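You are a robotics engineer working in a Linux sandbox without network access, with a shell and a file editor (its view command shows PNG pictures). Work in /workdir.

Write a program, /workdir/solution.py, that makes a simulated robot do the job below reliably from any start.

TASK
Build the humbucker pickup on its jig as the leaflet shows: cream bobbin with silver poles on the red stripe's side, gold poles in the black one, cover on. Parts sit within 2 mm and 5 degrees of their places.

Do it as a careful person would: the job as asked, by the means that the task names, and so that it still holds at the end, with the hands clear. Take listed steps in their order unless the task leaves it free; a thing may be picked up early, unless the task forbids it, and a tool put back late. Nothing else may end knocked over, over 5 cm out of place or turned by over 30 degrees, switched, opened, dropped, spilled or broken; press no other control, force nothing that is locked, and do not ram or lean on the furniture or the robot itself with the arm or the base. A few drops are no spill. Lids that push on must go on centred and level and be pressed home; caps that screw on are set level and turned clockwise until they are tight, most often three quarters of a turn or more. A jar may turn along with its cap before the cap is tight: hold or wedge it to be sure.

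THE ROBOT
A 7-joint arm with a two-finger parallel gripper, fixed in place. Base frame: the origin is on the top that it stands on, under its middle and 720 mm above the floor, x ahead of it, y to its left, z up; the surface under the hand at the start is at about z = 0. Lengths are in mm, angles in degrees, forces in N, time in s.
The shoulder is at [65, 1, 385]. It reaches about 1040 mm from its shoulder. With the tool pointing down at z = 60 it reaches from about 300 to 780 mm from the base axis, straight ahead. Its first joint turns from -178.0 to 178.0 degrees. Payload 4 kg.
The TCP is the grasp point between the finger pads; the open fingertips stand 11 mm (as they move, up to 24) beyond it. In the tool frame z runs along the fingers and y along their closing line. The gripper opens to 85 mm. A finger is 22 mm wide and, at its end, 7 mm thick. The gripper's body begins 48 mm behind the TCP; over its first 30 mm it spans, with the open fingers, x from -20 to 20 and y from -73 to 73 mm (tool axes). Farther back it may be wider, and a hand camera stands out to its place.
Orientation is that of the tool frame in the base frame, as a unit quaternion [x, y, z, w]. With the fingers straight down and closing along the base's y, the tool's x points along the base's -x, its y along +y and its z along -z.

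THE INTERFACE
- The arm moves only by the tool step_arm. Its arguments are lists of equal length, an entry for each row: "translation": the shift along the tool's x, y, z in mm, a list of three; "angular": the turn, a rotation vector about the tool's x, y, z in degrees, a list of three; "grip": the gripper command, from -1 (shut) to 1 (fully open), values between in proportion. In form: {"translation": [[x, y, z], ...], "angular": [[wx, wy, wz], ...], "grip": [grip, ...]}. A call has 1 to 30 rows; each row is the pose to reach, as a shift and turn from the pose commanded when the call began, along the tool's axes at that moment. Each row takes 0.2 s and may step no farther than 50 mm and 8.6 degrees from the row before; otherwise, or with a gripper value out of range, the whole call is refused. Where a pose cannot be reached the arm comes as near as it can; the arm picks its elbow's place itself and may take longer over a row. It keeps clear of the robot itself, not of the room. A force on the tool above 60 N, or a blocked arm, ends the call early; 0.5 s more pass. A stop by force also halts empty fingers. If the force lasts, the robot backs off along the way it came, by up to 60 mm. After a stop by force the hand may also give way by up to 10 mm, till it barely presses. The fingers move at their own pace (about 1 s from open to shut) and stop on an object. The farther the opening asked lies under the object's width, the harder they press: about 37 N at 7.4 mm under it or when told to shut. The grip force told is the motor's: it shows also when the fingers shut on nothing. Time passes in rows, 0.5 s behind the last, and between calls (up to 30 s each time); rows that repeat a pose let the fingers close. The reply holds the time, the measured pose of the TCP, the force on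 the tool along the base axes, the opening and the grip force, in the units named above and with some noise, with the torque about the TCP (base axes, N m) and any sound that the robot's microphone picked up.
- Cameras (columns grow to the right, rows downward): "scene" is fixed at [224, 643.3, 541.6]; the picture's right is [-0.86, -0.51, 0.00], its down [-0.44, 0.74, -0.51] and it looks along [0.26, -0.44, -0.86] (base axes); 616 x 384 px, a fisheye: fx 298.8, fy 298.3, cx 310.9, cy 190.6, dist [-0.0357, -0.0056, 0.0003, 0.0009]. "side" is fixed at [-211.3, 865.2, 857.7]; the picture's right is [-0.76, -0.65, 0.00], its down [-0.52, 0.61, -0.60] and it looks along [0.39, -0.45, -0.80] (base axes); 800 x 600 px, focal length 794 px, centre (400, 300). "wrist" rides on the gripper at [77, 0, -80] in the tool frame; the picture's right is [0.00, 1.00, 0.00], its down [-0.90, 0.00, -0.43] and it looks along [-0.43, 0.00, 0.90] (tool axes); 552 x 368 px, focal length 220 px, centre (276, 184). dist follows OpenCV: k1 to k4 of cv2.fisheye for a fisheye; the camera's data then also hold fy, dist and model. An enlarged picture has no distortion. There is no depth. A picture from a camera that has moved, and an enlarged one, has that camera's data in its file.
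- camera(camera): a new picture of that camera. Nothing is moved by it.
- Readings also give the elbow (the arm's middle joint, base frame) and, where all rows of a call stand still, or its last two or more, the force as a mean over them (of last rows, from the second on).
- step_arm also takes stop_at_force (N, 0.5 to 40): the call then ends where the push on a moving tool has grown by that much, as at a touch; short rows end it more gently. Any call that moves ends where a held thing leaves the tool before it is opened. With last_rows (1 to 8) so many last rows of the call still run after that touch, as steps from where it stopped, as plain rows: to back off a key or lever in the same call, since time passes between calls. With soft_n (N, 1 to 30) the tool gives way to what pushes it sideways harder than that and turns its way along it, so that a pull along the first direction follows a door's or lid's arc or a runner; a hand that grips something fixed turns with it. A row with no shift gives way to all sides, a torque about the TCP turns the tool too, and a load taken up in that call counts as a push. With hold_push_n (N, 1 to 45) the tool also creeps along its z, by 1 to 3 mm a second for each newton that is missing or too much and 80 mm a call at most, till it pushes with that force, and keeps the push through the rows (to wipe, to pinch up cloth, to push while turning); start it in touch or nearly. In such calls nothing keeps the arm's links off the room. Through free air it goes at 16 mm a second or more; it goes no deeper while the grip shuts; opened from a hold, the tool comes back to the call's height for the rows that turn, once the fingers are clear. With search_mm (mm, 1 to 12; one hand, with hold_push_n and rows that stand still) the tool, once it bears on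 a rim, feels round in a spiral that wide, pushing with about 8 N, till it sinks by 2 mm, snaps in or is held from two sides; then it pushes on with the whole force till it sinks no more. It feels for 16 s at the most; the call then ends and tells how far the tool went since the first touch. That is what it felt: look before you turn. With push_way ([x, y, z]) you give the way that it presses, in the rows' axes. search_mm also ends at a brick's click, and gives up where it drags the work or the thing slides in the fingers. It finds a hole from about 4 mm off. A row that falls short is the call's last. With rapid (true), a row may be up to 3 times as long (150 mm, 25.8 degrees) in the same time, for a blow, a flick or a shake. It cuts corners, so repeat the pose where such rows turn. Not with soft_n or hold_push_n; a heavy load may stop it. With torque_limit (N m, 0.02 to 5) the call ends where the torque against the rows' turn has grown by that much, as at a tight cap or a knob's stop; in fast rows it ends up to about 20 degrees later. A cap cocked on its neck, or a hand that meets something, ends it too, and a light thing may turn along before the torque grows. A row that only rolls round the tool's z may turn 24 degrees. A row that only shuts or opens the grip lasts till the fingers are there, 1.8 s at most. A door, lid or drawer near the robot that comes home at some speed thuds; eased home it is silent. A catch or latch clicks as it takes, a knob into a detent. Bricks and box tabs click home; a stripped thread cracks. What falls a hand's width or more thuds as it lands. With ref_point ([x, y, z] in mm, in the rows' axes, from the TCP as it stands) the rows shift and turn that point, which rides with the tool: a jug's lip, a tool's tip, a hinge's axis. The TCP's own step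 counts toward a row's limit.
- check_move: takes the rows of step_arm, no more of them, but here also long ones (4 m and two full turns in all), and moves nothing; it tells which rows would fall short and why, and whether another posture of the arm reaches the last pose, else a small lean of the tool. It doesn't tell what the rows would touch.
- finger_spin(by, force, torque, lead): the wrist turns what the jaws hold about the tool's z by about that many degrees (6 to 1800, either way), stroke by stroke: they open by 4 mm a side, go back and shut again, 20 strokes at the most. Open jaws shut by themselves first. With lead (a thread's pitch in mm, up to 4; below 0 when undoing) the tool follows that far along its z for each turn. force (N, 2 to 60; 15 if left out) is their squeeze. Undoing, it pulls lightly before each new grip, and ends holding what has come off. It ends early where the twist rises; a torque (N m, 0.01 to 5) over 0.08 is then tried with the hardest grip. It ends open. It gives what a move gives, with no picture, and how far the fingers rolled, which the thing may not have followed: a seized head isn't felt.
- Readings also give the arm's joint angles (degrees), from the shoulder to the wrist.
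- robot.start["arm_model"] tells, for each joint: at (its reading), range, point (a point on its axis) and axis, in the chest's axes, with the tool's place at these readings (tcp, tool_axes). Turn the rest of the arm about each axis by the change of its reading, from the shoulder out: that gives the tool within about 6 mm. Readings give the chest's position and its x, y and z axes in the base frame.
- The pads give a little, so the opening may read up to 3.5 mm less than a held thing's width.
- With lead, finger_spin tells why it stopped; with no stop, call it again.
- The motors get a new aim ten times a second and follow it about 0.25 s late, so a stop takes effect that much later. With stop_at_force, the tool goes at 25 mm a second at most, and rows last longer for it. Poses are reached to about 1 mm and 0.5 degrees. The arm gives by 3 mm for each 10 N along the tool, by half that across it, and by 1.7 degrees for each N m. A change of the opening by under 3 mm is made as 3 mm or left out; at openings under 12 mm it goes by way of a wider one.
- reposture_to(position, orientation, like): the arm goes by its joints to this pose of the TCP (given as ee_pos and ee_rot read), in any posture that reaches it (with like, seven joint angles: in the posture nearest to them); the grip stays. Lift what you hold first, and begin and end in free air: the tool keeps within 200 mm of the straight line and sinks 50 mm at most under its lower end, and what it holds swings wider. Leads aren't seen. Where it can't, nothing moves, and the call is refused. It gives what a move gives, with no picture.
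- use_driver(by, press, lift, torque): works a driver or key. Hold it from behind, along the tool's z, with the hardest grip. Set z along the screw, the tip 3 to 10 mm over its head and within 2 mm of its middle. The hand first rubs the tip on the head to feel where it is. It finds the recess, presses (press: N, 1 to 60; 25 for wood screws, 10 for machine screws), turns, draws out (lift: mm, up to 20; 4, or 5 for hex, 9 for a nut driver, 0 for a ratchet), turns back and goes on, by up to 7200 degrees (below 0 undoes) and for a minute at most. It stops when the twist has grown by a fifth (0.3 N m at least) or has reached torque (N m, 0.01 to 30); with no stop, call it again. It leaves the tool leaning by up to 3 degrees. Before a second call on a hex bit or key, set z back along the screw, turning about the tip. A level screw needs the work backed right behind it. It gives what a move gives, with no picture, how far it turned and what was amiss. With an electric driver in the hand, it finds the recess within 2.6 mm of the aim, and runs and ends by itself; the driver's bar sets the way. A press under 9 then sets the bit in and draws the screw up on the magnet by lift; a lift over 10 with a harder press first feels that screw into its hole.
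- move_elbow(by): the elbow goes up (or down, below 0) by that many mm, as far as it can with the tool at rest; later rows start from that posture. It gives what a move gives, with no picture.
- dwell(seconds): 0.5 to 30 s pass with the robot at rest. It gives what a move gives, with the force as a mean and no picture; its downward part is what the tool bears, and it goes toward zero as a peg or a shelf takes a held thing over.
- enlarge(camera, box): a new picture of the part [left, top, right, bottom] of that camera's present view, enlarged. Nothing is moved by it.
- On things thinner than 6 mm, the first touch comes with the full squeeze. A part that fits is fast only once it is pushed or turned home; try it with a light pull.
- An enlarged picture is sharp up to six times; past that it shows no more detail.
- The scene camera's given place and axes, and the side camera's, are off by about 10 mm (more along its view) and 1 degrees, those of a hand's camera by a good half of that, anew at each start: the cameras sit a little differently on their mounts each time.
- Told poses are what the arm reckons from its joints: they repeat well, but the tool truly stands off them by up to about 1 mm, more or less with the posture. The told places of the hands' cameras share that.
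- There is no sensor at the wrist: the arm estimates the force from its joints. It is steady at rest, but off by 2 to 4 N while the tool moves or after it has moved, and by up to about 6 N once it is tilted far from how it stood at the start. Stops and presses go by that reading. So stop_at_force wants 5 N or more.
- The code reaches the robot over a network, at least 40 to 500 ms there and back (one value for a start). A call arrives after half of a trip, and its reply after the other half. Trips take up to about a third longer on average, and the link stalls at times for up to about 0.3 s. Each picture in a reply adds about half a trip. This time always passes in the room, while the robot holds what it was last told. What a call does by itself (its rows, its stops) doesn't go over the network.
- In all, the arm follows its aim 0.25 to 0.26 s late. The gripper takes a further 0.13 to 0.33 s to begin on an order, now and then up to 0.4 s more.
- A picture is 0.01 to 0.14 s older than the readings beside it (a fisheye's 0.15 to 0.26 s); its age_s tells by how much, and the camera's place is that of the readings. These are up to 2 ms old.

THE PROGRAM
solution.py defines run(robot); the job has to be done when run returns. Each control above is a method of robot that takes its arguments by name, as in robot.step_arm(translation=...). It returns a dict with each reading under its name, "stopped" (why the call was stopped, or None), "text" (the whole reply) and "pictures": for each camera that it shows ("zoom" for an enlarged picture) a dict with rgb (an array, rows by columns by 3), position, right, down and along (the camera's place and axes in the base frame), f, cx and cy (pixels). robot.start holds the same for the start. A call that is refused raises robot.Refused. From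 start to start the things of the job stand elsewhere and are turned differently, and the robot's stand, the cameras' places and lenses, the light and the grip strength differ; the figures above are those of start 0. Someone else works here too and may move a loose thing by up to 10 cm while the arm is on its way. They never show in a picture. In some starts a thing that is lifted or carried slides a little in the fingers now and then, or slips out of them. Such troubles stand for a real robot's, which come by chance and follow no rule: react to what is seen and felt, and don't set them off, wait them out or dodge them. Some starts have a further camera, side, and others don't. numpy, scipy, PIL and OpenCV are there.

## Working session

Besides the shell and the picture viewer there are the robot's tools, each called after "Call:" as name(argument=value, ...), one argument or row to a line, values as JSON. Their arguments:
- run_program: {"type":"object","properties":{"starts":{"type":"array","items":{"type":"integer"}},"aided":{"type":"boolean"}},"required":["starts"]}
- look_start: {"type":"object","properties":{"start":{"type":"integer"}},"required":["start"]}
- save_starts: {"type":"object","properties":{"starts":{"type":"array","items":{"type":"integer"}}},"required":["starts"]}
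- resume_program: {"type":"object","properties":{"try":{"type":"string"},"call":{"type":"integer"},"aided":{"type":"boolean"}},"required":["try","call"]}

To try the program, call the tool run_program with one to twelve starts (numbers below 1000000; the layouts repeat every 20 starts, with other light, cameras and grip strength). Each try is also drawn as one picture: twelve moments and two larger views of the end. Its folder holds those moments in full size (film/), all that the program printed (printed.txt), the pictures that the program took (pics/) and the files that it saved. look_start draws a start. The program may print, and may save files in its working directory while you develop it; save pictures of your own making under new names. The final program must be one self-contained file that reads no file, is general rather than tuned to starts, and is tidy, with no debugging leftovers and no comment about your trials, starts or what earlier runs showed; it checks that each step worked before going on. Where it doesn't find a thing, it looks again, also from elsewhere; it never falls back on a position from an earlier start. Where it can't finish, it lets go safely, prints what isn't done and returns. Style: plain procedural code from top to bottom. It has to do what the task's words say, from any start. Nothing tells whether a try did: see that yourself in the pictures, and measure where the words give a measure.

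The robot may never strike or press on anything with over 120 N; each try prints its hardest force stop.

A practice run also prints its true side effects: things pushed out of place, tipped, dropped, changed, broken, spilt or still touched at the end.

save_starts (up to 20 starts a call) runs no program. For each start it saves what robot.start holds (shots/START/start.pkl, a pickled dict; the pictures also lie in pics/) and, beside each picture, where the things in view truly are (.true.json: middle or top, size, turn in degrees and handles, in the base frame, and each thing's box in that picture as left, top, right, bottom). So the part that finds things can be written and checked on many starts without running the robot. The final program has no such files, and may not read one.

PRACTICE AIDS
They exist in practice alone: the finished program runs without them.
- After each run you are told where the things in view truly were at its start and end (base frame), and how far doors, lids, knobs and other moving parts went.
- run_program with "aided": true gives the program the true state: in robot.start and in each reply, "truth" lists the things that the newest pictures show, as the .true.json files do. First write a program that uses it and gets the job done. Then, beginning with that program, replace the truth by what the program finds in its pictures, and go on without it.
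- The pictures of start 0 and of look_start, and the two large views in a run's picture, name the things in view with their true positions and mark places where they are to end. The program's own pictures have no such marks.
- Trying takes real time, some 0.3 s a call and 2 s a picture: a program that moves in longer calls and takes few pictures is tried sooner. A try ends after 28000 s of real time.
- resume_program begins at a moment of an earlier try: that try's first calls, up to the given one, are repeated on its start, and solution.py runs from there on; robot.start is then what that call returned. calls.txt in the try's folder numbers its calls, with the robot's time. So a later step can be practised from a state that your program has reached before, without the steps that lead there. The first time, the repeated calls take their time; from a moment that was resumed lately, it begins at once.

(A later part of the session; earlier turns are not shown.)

```bash
cd /workdir && sed -n 1,600p solution.py
```

```text
"""Builds the humbucker pickup on its jig: baseplate, bobbins, silver poles, gold poles, cover.

Lengths are in mm and angles in degrees. A pose is a 4 x 4 matrix in the base frame. A part's
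frame lies in the middle of its top face, with x along its length and z up out of that face.
Things are found by fitting their outlines to the edges in the hand camera's pictures.
"""
from collections import Counter, namedtuple
from functools import lru_cache
from heapq import heapify, heappop, heappush
from itertools import product
from types import SimpleNamespace

import cv2
import numpy as np
from numpy.linalg import inv, norm
from scipy.optimize import least_squares
from scipy.spatial.transform import Rotation

# ---------------------------------------------------------------- the kit

# Length, width and height by shape; "edgewise" is a bobbin that has come to lie on its side.
SIZE = {"plate": (89.0, 45.8, 3.1), "bobbin": (86.4, 21.0, 14.2), "edgewise": (86.4, 14.2, 21.0),
        "pole": (9.5, 9.5, 19.1), "cover": (91.0, 48.3, 16.0)}
HOLES_X = (-28.8, -9.6, 9.6, 28.8)
ROW_Y, PIN_X, EAR_X = 11.15, 39.15, 51.25
BOARD_TOP, RACK_TOP, RACK_FLOOR, JIG_BASE, JIG_TOP = 9.0, 18.0, 13.0, 20.2, 29.3
RACK_AT, JIG_AT, SLATS_AT = (-175, -52), (0, -10), ((135.2, -60), (194.8, -60))
RACK_HOLES = [(RACK_AT[0] + x, RACK_AT[1] + y) for x in (-54, -18, 18, 54) for y in (-21, 21)]
LEAFLET_WIDTH, LEAFLET_HEIGHT, LEAFLET_LEAN = 420, 265, 20

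# The leaflet's steps: name, shape, and the place of the top face in the jig's frame (stripe at -y).
Step = namedtuple("Step", "name shape place")
STEPS = [Step("baseplate", "plate", (0, 0, 32.4)),
         Step("cream bobbin", "bobbin", (0, -ROW_Y, 46.6)),
         Step("black bobbin", "bobbin", (0, ROW_Y, 46.6)),
         *(Step("silver pole", "pole", (x, -ROW_Y, 51.5)) for x in HOLES_X),
         *(Step("gold pole", "pole", (x, ROW_Y, 51.5)) for x in HOLES_X),
         Step("cover", "cover", (0, 0, 48.6))]

# ---------------------------------------------------------------- the robot

SHOULDER = np.array([60.0, 0.0, 385.0])
WRIST_TO_TCP = 310.0
CAMERA_AT = np.array([77.0, 0.0, -80.0])
FULL_OPENING = 85.0


class Trouble(Exception):
    """A step did not go as planned."""


# ---------------------------------------------------------------- poses

def shift(x=0.0, y=0.0, z=0.0):
    pose = np.eye(4)
    pose[:3, 3] = x, y, z
    return pose


def turn(x=0.0, y=0.0, z=0.0):
    """The pose that turns by this rotation vector."""
    pose = np.eye(4)
    pose[:3, :3] = cv2.Rodrigues(np.radians([x, y, z], dtype=float))[0]
    return pose


def from_vector(vector):
    return shift(*vector[:3]) @ turn(*vector[3:6])


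def to_vector(pose):
    return np.r_[pose[:3, 3], Rotation.from_matrix(pose[:3, :3]).as_rotvec(degrees=True)]


def apply(pose, points):
    return np.asarray(points, float) @ pose[:3, :3].T + pose[:3, 3]


def wrap(angle):
    return (angle + 180) % 360 - 180


def yaw_of(pose):
    return np.degrees(np.arctan2(pose[1, 0], pose[0, 0]))


def tilt_of(pose):
    """The angle between the pose's z axis and the vertical, either way up."""
    return np.degrees(np.arccos(min(1.0, abs(pose[2, 2]))))


def alike(pose, other, distance, angle):
    return norm(pose[:3, 3] - other[:3, 3]) < distance and norm(to_vector(inv(pose) @ other)[3:]) < angle


def middle_of(shape, pose):
    return apply(pose, (0, 0, -SIZE[shape][2] / 2))


def pointing_down(point, yaw):
    return shift(*point) @ turn(z=yaw) @ turn(x=180)


def align(source, target):
    """The least turn that takes one unit vector to another."""
    axis = np.cross(source, target)
    angle = np.degrees(np.arctan2(norm(axis), np.dot(source, target)))
    return turn(*(axis / max(norm(axis), 1e-9) * angle))


# ---------------------------------------------------------------- outlines
# An outline has a row for each sample of an edge: its point and its direction.

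def segment(start, end, count):
    start, end = np.array(start, float), np.array(end, float)
    along = (np.arange(count) + 0.5)[:, None] / count
    return np.c_[start + along * (end - start), np.tile((end - start) / norm(end - start), (count, 1))]


def arc(x, y, z, radius, count, first=0, last=360):
    angle = np.radians(first + (np.arange(count) + 0.5) / count * (last - first))
    cos, sin = np.cos(angle), np.sin(angle)
    return np.c_[x + radius * cos, y + radius * sin, np.full(count, z), -sin, cos, np.zeros(count)]


def rectangle(x, y, z, length, width, corner, spacing):
    a, b = length / 2, width / 2
    sides = [((corner - a, -b), (a - corner, -b)), ((a, corner - b), (a, b - corner)),
             ((a - corner, b), (corner - a, b)), ((-a, b - corner), (-a, corner - b))]
    return np.vstack([segment((x + p[0], y + p[1], z), (x + q[0], y + q[1], z),
                              max(3, int(norm(np.subtract(p, q)) / spacing))) for p, q in sides])


def stadium(z, radius):
    return np.vstack([segment((-32.7 * s, -radius * s, z), (32.7 * s, -radius * s, z), 16) for s in (1, -1)]
                     + [arc(32.7 * s, 0, z, radius, 12, -90 * s, 180 - 90 * s) for s in (1, -1)])


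def faces_eye(rim, eye):
    """How squarely the upright wall under each sample of an anticlockwise rim faces the eye."""
    return (eye[0] - rim[:, 0]) * rim[:, 4] - (eye[1] - rim[:, 1]) * rim[:, 3]


def silhouette(rim, depth, eye):
    """A block's outline against its background: where a wall is in view, it is the wall's foot."""
    rim = rim.copy()
    rim[faces_eye(rim, eye) > 0, 2] -= depth
    return rim


JIG_RIM = rectangle(0, 0, JIG_BASE - 0.3, 150, 90, 4, 5)
JIG_STRIPE = rectangle(0, -37.1, JIG_BASE, 91.0, 9.5, 1, 2.5)
JIG_PLATFORM = rectangle(0, 0, JIG_TOP, 115.5, 29.3, 2, 5)
BOARD_RIM = rectangle(0, 0, BOARD_TOP, 520, 200, 4, 12)
RACK_RIM = rectangle(*RACK_AT, RACK_TOP, 140.3, 75, 5, 6)
PLATE_RIM = np.vstack(
    [segment((-40 * s, -22.9 * s, 0), (40 * s, -22.9 * s, 0), 16) for s in (1, -1)]
    + [segment((44.5 * s, a * s, 0), (44.5 * s, (a + 12) * s, 0), 5) for s in (1, -1) for a in (-19, 7)]
    + [arc(EAR_X * s, 0, 0, 5.3, 10, -90 * s, 180 - 90 * s) for s in (1, -1)]
    + [segment((x, y, 0), (x - np.sign(y) * 5, y, 0), 3)
       for x, y in ((46, -5.3), (51, 5.3), (-51, -5.3), (-46, 5.3))])
PLATE_HOLES = np.vstack([arc(EAR_X * s, 0, 0, 2.3, 12) for s in (1, -1)])
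BOBBIN_HOLES = np.vstack([arc(x, 0, 0, 4.9, 16) for x in HOLES_X])
BOBBIN_FACE = np.vstack([stadium(0, 10.5), BOBBIN_HOLES] + [arc(PIN_X * s, 0, 0, 1.75, 8) for s in (1, -1)])
WINDING_FOOT = stadium(-12.6, 9.3)
FLANGES = np.vstack([stadium(z, 10.5) for z in (0, -2.2, -12, -14.2)])
WINDING_ENDS = np.vstack([segment((x, 0, -2.5), (x, 0, -11.7), 10) for x in (-42, 42)])
COVER_RIM = rectangle(0, 0, 0, 91, 48.3, 4, 3.5)
COVER_HOLES = np.vstack([arc(x, y, 0, 5.2, 12) for x in HOLES_X for y in (-ROW_Y, ROW_Y)])
POLE_RADIUS, POLE_FACE, CHAMFER = 4.75, 4.05, 0.75
POLE_RING = arc(0, 0, 0, 1, 24)
POLE_HOLE = arc(0, 0, -4.9, 4.9, 32)
POLE_TOP = np.vstack([arc(0, 0, 0, POLE_FACE, 32), arc(0, 0, -CHAMFER, POLE_RADIUS, 32)])


def pole_outline(eye):
    """The edges of a chamfered cylinder that can be seen from the eye."""
    length = SIZE["pole"][2]
    outward = POLE_RING[:, :3]
    edges = []
    for end, up in ((0.0, 1.0), (-length, -1.0)):
        axis = np.array([0, 0, up])
        bevel = (outward + axis) / np.sqrt(2)
        for radius, z, face in ((POLE_FACE, end, axis), (POLE_RADIUS, end - up * CHAMFER, outward)):
            points = outward * radius + [0, 0, z]
            seen = np.maximum(((eye - points) * bevel).sum(1), ((eye - points) * face).sum(1)) > 0
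            edges.append(np.c_[points, POLE_RING[:, 3:]][seen])
    spread = np.degrees(np.arccos(POLE_RADIUS / max(norm(eye[:2]), POLE_RADIUS)))
    return np.vstack(edges + [pole_lines(eye, (-spread, spread), 14)])


def pole_lines(eye, angles, count):
    """Lines along a pole's side, at these angles from where it faces the eye."""
    angles = np.arctan2(eye[1], eye[0]) + np.radians(np.repeat(angles, count))
    lines = np.zeros((len(angles), 6))
    lines[:, 0], lines[:, 1], lines[:, 5] = POLE_RADIUS * np.cos(angles), POLE_RADIUS * np.sin(angles), 1
    lines[:, 2] = np.resize(np.linspace(-1.7, 1.7 - SIZE["pole"][2], count), len(angles))
    return lines


def outline(shape, eye):
    """The edges to look for from this eye, both in the shape's own frame.

    A shape is a name, or a list of names with their poses."""
    if isinstance(shape, list):
        return np.vstack([transformed(pose, outline(piece, apply(inv(pose), eye))) for piece, pose in shape])
    if shape == "streaks":
        return pole_lines(eye, (-45, -22, 0, 22, 45), 8)
    if shape == "pole top":
        return POLE_TOP
    if shape == "hole":
        return POLE_HOLE
    if shape == "pole":
        return pole_outline(eye)
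    if shape == "bobbin":
        return np.vstack([BOBBIN_FACE, WINDING_FOOT[faces_eye(WINDING_FOOT, eye) > 0.18 * eye[2]]])
    if shape == "flanges":
        holes = [transformed(shift(z=z), BOBBIN_HOLES) for z, up in ((0, 1), (-14.2, -1))
                 if (eye[2] - z) * up > 0.17 * norm(eye)]
        return np.vstack([FLANGES[faces_eye(FLANGES, eye) > 0.3 * norm(eye)], WINDING_ENDS, *holes])
    if shape == "edgewise":
        return outline([("flanges", shift(0, 7.1, -10.5) @ turn(x=-90))], eye)
    if shape == "plate":
        return np.vstack([silhouette(PLATE_RIM, 2.8, eye), PLATE_HOLES])
    if shape == "cover":
        return np.vstack([silhouette(COVER_RIM, 15.7, eye), COVER_HOLES])
    if shape == "board":
        return np.vstack([BOARD_RIM, silhouette(RACK_RIM, RACK_TOP - BOARD_TOP, eye)])
    base = np.vstack([silhouette(JIG_RIM, JIG_BASE - BOARD_TOP - 0.5, eye), JIG_STRIPE])
    return np.vstack([base, JIG_PLATFORM]) if shape == "bare jig" else base


def transformed(pose, edges):
    return np.c_[apply(pose, edges[:, :3]), edges[:, 3:] @ pose[:3, :3].T]


# ---------------------------------------------------------------- pictures

def make_view(picture, mount=np.eye(4), tool=None, opening=None):
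    """A picture with its camera's pose; mount corrects the told pose, tool places the fingers."""
    told = shift(*picture["position"])
    axes = np.array([picture["right"], picture["down"], picture["along"]], float).T
    told[:3, :3] = Rotation.from_matrix(axes).as_matrix()
    rgb = np.asarray(picture["rgb"], np.float32)
    logs = np.log(cv2.GaussianBlur(rgb, (0, 0), 0.8) + 25)
    mixing = np.array([[0.33, 0.33, 0.33], [0.7, 0, -0.7], [-0.6, 1.2, -0.6]], np.float32)
    return SimpleNamespace(
        rgb=rgb, tones=logs @ mixing.T, told=told, pose=told @ mount, tool=tool, opening=opening,
        focal=np.array([picture["f"], picture.get("fy", picture["f"])]),
        centre=np.array([picture["cx"], picture["cy"]]) - 0.5,
        fisheye=picture["dist"] if picture.get("model") == "fisheye" else None)


def to_pixels(view, points):
    """Where points given in the camera's frame lie in the picture."""
    flat = points[..., :2] / np.maximum(points[..., 2:], 1.0)
    if view.fisheye is not None:
        radius = np.maximum(norm(flat, axis=-1, keepdims=True), 1e-9)
        angle = np.arctan(radius)
        flat = flat / radius * angle * np.polyval([*view.fisheye[::-1], 1], angle ** 2)
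    return view.centre + view.focal * flat


def sample(image, pixels, border=cv2.BORDER_REPLICATE):
    grid = np.clip(pixels, -1e4, 1e4).astype(np.float32).reshape(len(pixels), -1, 2)
    values = cv2.remap(image, grid, None, cv2.INTER_LINEAR, borderMode=border)
    return values.reshape(*pixels.shape[:-1], -1)


def tip_reach(opening):
    """How far the fingertips stand beyond the TCP."""
    return float(np.interp(opening, [10, 21, 46, 65, 85], [24.2, 24.0, 21.5, 17.7, 11.0]))


@lru_cache
def finger_boxes(opening):
    """The fingers and the gripper's body, as pairs of corners in the tool's frame."""
    tip, y = tip_reach(opening), opening / 2
    one = [((-11, y, tip - 38), (11, y + 7, tip)),
           ((-11, y + 7, tip - 38), (11, y + 13, tip - 13)),
           ((-14, y, tip - 62), (14, y + 30, tip - 36))]
    other = [((low[0], -high[1], low[2]), (high[0], -low[1], high[2])) for low, high in one]
    return np.array(one + other + [((-20, -52 - y / 2, -80), (20, 52 + y / 2, -42))], float)


def in_sight(view, points):
    """Which of these points (base frame) lie in the picture and are not hidden by the hand."""
    pixels = to_pixels(view, apply(inv(view.pose), points))
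    seen = ((pixels > 3) & (pixels < np.array(view.rgb.shape[1::-1]) - 4)).all(-1)
    if view.tool is not None:
        into = inv(view.tool)
        eye, boxes = apply(into, view.pose[:3, 3]), finger_boxes(view.opening)
        rays = apply(into, points)[..., None, :] - eye + 1e-9
        a, b = (boxes[:, 0] - 0.7 - eye) / rays, (boxes[:, 1] + 0.7 - eye) / rays
        seen &= (np.maximum(np.minimum(a, b).max(-1), 0) > np.minimum(np.maximum(a, b).min(-1), 1)).all(-1)
    return seen


def colour_at(view, points):
    """The median colour of those of the points that are in sight, or None."""
    points = points[in_sight(view, points)]
    if len(points) < 3:
        return None
    return np.median(sample(view.rgb, to_pixels(view, apply(inv(view.pose), points))), axis=0)


# ---------------------------------------------------------------- fitting an outline

def visible_edges(view, shape, pose, hidden=None):
    """The shape's edges that this view can show, in the shape's frame, and their share of all."""
    eye = apply(inv(pose), view.pose[:3, 3])
    edges = outline(shape, eye)
    rays = edges[:, :3] - eye
    endwise = np.abs((rays * edges[:, 3:]).sum(1)) / norm(rays, axis=1) > 0.97
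    points = apply(pose, edges[:, :3])
    keep = in_sight(view, points) & ~endwise
    if hidden is not None:
        keep &= ~hidden(view.pose[:3, 3], points)
    return edges[keep], keep.mean()


def edge_profiles(view, edges, offsets):
    """The picture's contrast across and along each edge (camera frame) at these offsets in pixels."""
    pixels = to_pixels(view, edges[:, :3])
    along = to_pixels(view, edges[:, :3] + 0.01 * edges[:, 3:]) - pixels
    along /= np.maximum(norm(along, axis=1, keepdims=True), 1e-9)
    across = along[:, ::-1] * [1, -1]
    grid = pixels[:, None] + offsets[:, None] * across[:, None]

    def tones(sideways, lengthways):
        return sample(view.tones, grid + (sideways * across + lengthways * along)[:, None])

    a, b, c, d = tones(0.8, 1), tones(0.8, -1), tones(-0.8, 1), tones(-0.8, -1)
    return pixels, across, norm(a + b - c - d, axis=2) / 2, 0.8 * norm(a + c - b - d, axis=2) / 2


def nearest_edges(view, edges, reach):
    """For each edge sample: the likeliest picture edge within reach, its normal and a weight."""
    span = max(1.5, reach * view.focal[0] / np.median(edges[:, 2]))
    offsets = np.linspace(-span, span, 2 * int(min(np.ceil(span * 1.5), 20)) + 1)
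    pixels, across, crosswise, lengthwise = edge_profiles(view, edges, offsets)
    contrast = np.maximum(crosswise - lengthwise, 0)
    before, here, after = contrast[:, :-2], contrast[:, 1:-1], contrast[:, 2:]
    merit = np.sqrt(here) * (here >= before) * (here >= after) * np.exp(-(offsets[1:-1] / span) ** 2)
    best = np.arange(len(edges)), merit.argmax(1)
    bend = np.minimum(before[best] - 2 * here[best] + after[best], -1e-6)
    fraction = np.clip((before[best] - after[best]) / (2 * bend), -0.5, 0.5)
    found = offsets[1:-1][best[1]] + fraction * (offsets[1] - offsets[0])
    weight = here[best] ** 2 / (here[best] ** 2 + 0.03 ** 2) * (merit[best] > 0)
    return pixels + found[:, None] * across, across, weight


def support(shape, pose, views, hidden=None):
    """How well the pictures bear out the outline, in all its directions: 0 for chance, 1 at best."""
    scores = []
    for view in views:
        edges, share = visible_edges(view, shape, pose, hidden)
        if share < 0.35:
            continue
        edges = transformed(inv(view.pose) @ pose, edges)
        slack = max(0.7, 0.25 * view.focal[0] / np.median(edges[:, 2]))
        _, across, *contrasts = edge_profiles(view, edges, np.array([-slack, 0, slack]))
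        crosswise, lengthwise = np.square(contrasts).mean(2)
        agreement = (crosswise - lengthwise) / (crosswise + lengthwise + 0.04 ** 2)
        parallel = np.abs(across @ across.T) > 0.8
        scores.append((agreement.mean() + (parallel @ agreement / np.maximum(parallel.sum(1), 1)).min()) / 2)
    return float(np.mean(scores)) if scores else 0.0


def fit(shape, guess, views, spread, reaches, frame=None, hidden=None):
    """The pose near this guess that lays the shape's outline on the pictures' edges, and its support.

    spread holds the expected shifts along and turns about the axes of frame (the guess's own);
    reaches tells, round by round, how far from the outline an edge is looked for."""
    frame = guess if frame is None else frame
    local = inv(frame) @ guess
    steps = np.diag(spread)[np.array(spread) > 0]
    change = np.zeros(len(steps))
    for reach in reaches:
        poses = np.array([frame @ from_vector(nudged @ steps) @ local
                          for nudged in [change, *(change + 0.01 * np.eye(len(steps)))]])
        errors, slopes, weights = [], [], []
        for view in views:
            edges, _ = visible_edges(view, shape, poses[0], hidden)
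            if len(edges) < 8:
                continue
            seen_at = inv(view.pose) @ poses
            targets, across, weight = nearest_edges(view, transformed(seen_at[0], edges), reach)
            points = edges[:, :3] @ seen_at[:, :3, :3].transpose(0, 2, 1) + seen_at[:, None, :3, 3]
            misses = ((to_pixels(view, points) - targets) * across).sum(2) * points[0, :, 2] / view.focal[0]
            errors.append(misses[0])
            slopes.append((misses[1:] - misses[0]).T / 0.01)
            weights.append(weight)
        if not errors:
            break
        errors, slopes, weights = np.concatenate(errors), np.vstack(slopes), np.concatenate(weights)
        step = np.zeros(len(steps))
        for width in (reach, 0.7 * reach, 0.5 * reach, 0.5 * reach):
            trust = weights / (1 + ((errors + slopes @ step) / width) ** 2) ** 2 / (0.3 + 0.5 * reach) ** 2
            step = -np.linalg.solve(slopes.T @ (trust[:, None] * slopes) + np.eye(len(steps)),
                                    slopes.T @ (trust * errors) + change)
        change = change + step
    pose = frame @ from_vector(change @ steps) @ local
    return pose, support(shape, pose, views, hidden)


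def best_fit(shape, guesses, views, spread, reaches, frame=None, hidden=None):
    """The fit from the first guess, unless another guess leads to a clearly better one."""
    best = fit(shape, guesses[0], views, spread, reaches, frame, hidden)
    to_beat = best[1] + 0.12
    for guess in guesses[1:]:
        if to_beat > 0.8:
            break
        other = fit(shape, guess, views, spread, reaches, frame, hidden)
        if other[1] > to_beat:
            best, to_beat = other, other[1]
    return best


# ---------------------------------------------------------------- searching a plane

def plan_grid(frame, half_size, step, z):
    """A level grid of points (base frame) round the origin of frame."""
    x, y = (np.arange(-int(half / step), int(half / step) + 1) * step for half in half_size)
    grid = apply(frame, np.stack([*np.meshgrid(x, y), np.zeros((len(y), len(x)))], axis=-1))
    grid[..., 2] = z
    return grid


def plan_view(view, image, grid):
    """The image as it would look from above if all of it lay at the grid's height."""
    local = apply(inv(view.pose), grid)
    ratio = norm(grid[0, 1] - grid[0, 0]) * view.focal[0] / max(np.median(local[..., 2]), 50)
    if ratio > 1.3:
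        image = cv2.GaussianBlur(image, (0, 0), 0.4 * ratio)
    seen = cv2.resize(in_sight(view, grid[::4, ::4]).astype(np.float32), grid.shape[1::-1]) > 0.99
    return sample(image, to_pixels(view, local)), seen


def edge_field(view, grid):
    """Edge strength times the doubled direction of the gradient, as complex numbers on the grid."""
    tones, seen = plan_view(view, view.tones, grid)
    slope = (cv2.Sobel(tones, cv2.CV_32F, 1, 0) + 1j * cv2.Sobel(tones, cv2.CV_32F, 0, 1)) / 4
    field = (slope ** 2).sum(2)
    return field / (np.abs(field) + 0.06 ** 2) * seen, seen


def softened(field, sigma):
    return cv2.GaussianBlur(field.real, (0, 0), sigma) + 1j * cv2.GaussianBlur(field.imag, (0, 0), sigma)


def match(field, edges, step, yaws):
    """For each grid point, the best agreement of the outline with the field, and the yaw for it."""
    radius = int(norm(edges[:, :2], axis=1).max() / step) + 2
    size = [cv2.getOptimalDFTSize(n + radius) for n in np.maximum(field.shape, radius + 2)]
    spectrum = np.fft.fft2(field.astype(np.complex64), size)
    best, best_yaw = np.full(field.shape, -1.0), np.zeros(field.shape)
    for yaw in yaws:
        turned = transformed(turn(z=yaw), edges)
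        cells = np.round(-turned[:, :2] / step).astype(int)
        kernel = np.zeros(size, np.complex64)
        np.add.at(kernel, (cells[:, 1], cells[:, 0]), -(turned[:, 3] - 1j * turned[:, 4]) ** 2 / len(edges))
        score = np.fft.ifft2(spectrum * np.fft.fft2(kernel)).real[:field.shape[0], :field.shape[1]]
        best_yaw[score > best] = yaw
        best = np.maximum(best, score)
    return best, best_yaw


def peaks(score, spacing, least, most):
    """The highest grid points, at least spacing cells apart."""
    score, found = score.astype(np.float32), []
    while len(found) < most and score.max() > least:
        row, column = np.unravel_index(score.argmax(), score.shape)
        found.append((row, column))
        cv2.circle(score, (int(column), int(row)), int(spacing), -1, -1)
    return found


# ---------------------------------------------------------------- what stands in the hand's way

def block(top, size, rounding=0.0):
    """An obstacle: the pose of its top face, its size, and the radius of its upright edges."""
    middle, half = top @ shift(z=-size[2] / 2), np.array(size) / 2
    return SimpleNamespace(into=inv(middle), half=half, rounding=rounding,
                           top=middle[2, 3] + np.abs(middle[2, :3]) @ half)


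def part_blocks(shape, pose):
    blocks = [block(pose, SIZE[shape], {"pole": POLE_RADIUS, "bobbin": 10.5}.get(shape, 2.0))]
    if shape == "plate":
        blocks.append(block(pose, (113, 10.6, 3.1), 5))
        blocks += [block(pose @ shift(x, y, 10), (4.4, 4.4, 10), 2.2)
                   for x in (-PIN_X, PIN_X) for y in (-ROW_Y, ROW_Y)]
    return blocks


def fixtures(cell):
    """The table, the board with its rack and slats, the jig and the leaflet."""
    blocks = [block(np.eye(4), (4000, 4000, 100))]
    if cell.board is not None:
        blocks += [block(cell.board @ shift(z=BOARD_TOP), (520, 200, BOARD_TOP)),
                   block(cell.board @ shift(*RACK_AT, RACK_TOP), (140.3, 75, 9)),
                   block(cell.jig @ shift(z=JIG_BASE), (150, 90, JIG_BASE - BOARD_TOP)),
                   block(cell.jig @ shift(z=JIG_TOP), (115.5, 29.3, JIG_TOP - JIG_BASE))]
        blocks += [block(cell.board @ shift(*slat, RACK_TOP), (7.4, 28.8, 9)) for slat in SLATS_AT]
        blocks += [block(cell.jig @ shift(x, 0, 38), (5, 5, 9), 2.5) for x in (-EAR_X, EAR_X)]
    if cell.leaflet is not None:
        slant = LEAFLET_HEIGHT / np.cos(np.radians(LEAFLET_LEAN))
        face = cell.leaflet @ turn(x=90 - LEAFLET_LEAN) @ shift(0, slant / 2, 4)
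        blocks.append(block(face, (LEAFLET_WIDTH + 16, slant + 10, 90)))
    return blocks


def obstacles(cell, without=None):
    parts = [part for part in cell.loose + cell.built if part is not without]
    return fixtures(cell) + [b for part in parts for b in part_blocks(part.shape, part.pose)]


def distances(blocks, points):
    """How far each point is from the nearest block; negative inside one."""
    nearest = np.full(points.shape[:-1], np.inf)
    for b in blocks:
        over = np.abs(apply(b.into, points)) - b.half
        x, y = over[..., 0] + b.rounding, over[..., 1] + b.rounding
        side = np.hypot(np.maximum(x, 0), np.maximum(y, 0)) + np.minimum(np.maximum(x, y), 0) - b.rounding
        gap = np.hypot(np.maximum(side, 0), np.maximum(over[..., 2], 0))
        nearest = np.minimum(nearest, gap + np.minimum(np.maximum(side, over[..., 2]), 0))
    return nearest


def box_points(low, high, spacing):
    axes = [np.linspace(a, b, int(np.ceil((b - a) / spacing)) + 1) for a, b in zip(low, high)]
    points = np.stack(np.meshgrid(*axes), axis=-1).reshape(-1, 3)
    return points[(np.isclose(points, low) | np.isclose(points, high)).any(1)]


@lru_cache
def hand_balls(opening, spacing=4.0):
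    """The hand as balls in the tool's frame: rows of centre and radius."""
    groups = []
    for index, (low, high) in enumerate(finger_boxes(opening)):
        pad = index in (0, 3)
        groups.append((box_points(low, high, spacing if pad else 2.5 * spacing), 0 if pad else 2))
    camera = apply(shift(*CAMERA_AT) @ turn(y=-25.5), box_points((-13, -13, -26), (13, 13, 0), 13))
    groups += [(camera, 8), (box_points((40, -46, -170), (78, 46, -118), 24), 10),
               (box_points((-58, -18, -145), (-40, 18, -105), 24), 10),
               (np.array([(0, 0, z) for z in range(-330, -100, 20)]), 56)]
    return np.vstack([np.c_[points, np.full(len(points), radius)] for points, radius in groups])


def load_balls(shape, in_hand, spacing=10.0):
    length, width, height = SIZE[shape]
    length = 113 if shape == "plate" else length
    points = box_points((-length / 2, -width / 2, -height), (length / 2, width / 2, 0), spacing)
    return np.c_[apply(in_hand, points), np.zeros(len(points))]


def clearance(blocks, balls, poses):
    """The least gap between the balls and the blocks over these tool poses, up to 30 mm."""
    poses = np.asarray(poses).reshape(-1, 4, 4)
    points = (balls[:, :3] @ poses[:, :3, :3].transpose(0, 2, 1) + poses[:, None, :3, 3]).reshape(-1, 3)
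    radii = np.tile(balls[:, 3], len(poses))
    soles, least = points[:, 2] - radii, 30.0
    for b in blocks:
        near = soles < b.top + least
        if near.any():
            least = min(least, (distances([b], points[near]) - radii[near]).min())
    return float(least)


def hidden_by(parts):
    """A test for the points that these parts hide from an eye."""
    blocks = [b for part in parts for b in part_blocks(part.shape, part.pose)[:2]]

    def hidden(eye, points):
        rays = (eye - points) / norm(eye - points, axis=1, keepdims=True)
        return distances(blocks, points[:, None] + np.arange(2, 80, 2.5)[:, None] * rays[:, None]).min(1) < 0.5

    return hidden


def floor_height(cell, points):
    """The height of the fixed surface under each of these points."""
    on_board, on_jig = apply(inv(cell.board), points)[..., :2], apply(inv(cell.jig), points)[..., :2]
    height = np.zeros(points.shape[:-1])
    for place, half, top in ((on_board, (260, 100), BOARD_TOP), (on_board - RACK_AT, (70, 37.5), RACK_TOP),
                             *((on_board - slat, (3.7, 14.4), RACK_TOP) for slat in SLATS_AT),
                             (on_jig, (75, 45), JIG_BASE), (on_jig, (57.7, 14.6), JIG_TOP)):
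        height[(np.abs(place) < half).all(-1)] = top
    for hole in RACK_HOLES:
        height[norm(on_board - hole, axis=-1) < 3] = RACK_FLOOR
    return height


def covered_height(cell, points):
    """The height of the top of the baseplate, bobbin or cover over each point; 0 where there is none."""
    height = np.zeros(points.shape[:-1])
    for part in cell.loose + cell.built:
        if part.shape != "pole":
            plan = shift(*middle_of(part.shape, part.pose)) @ turn(z=yaw_of(part.pose))
```

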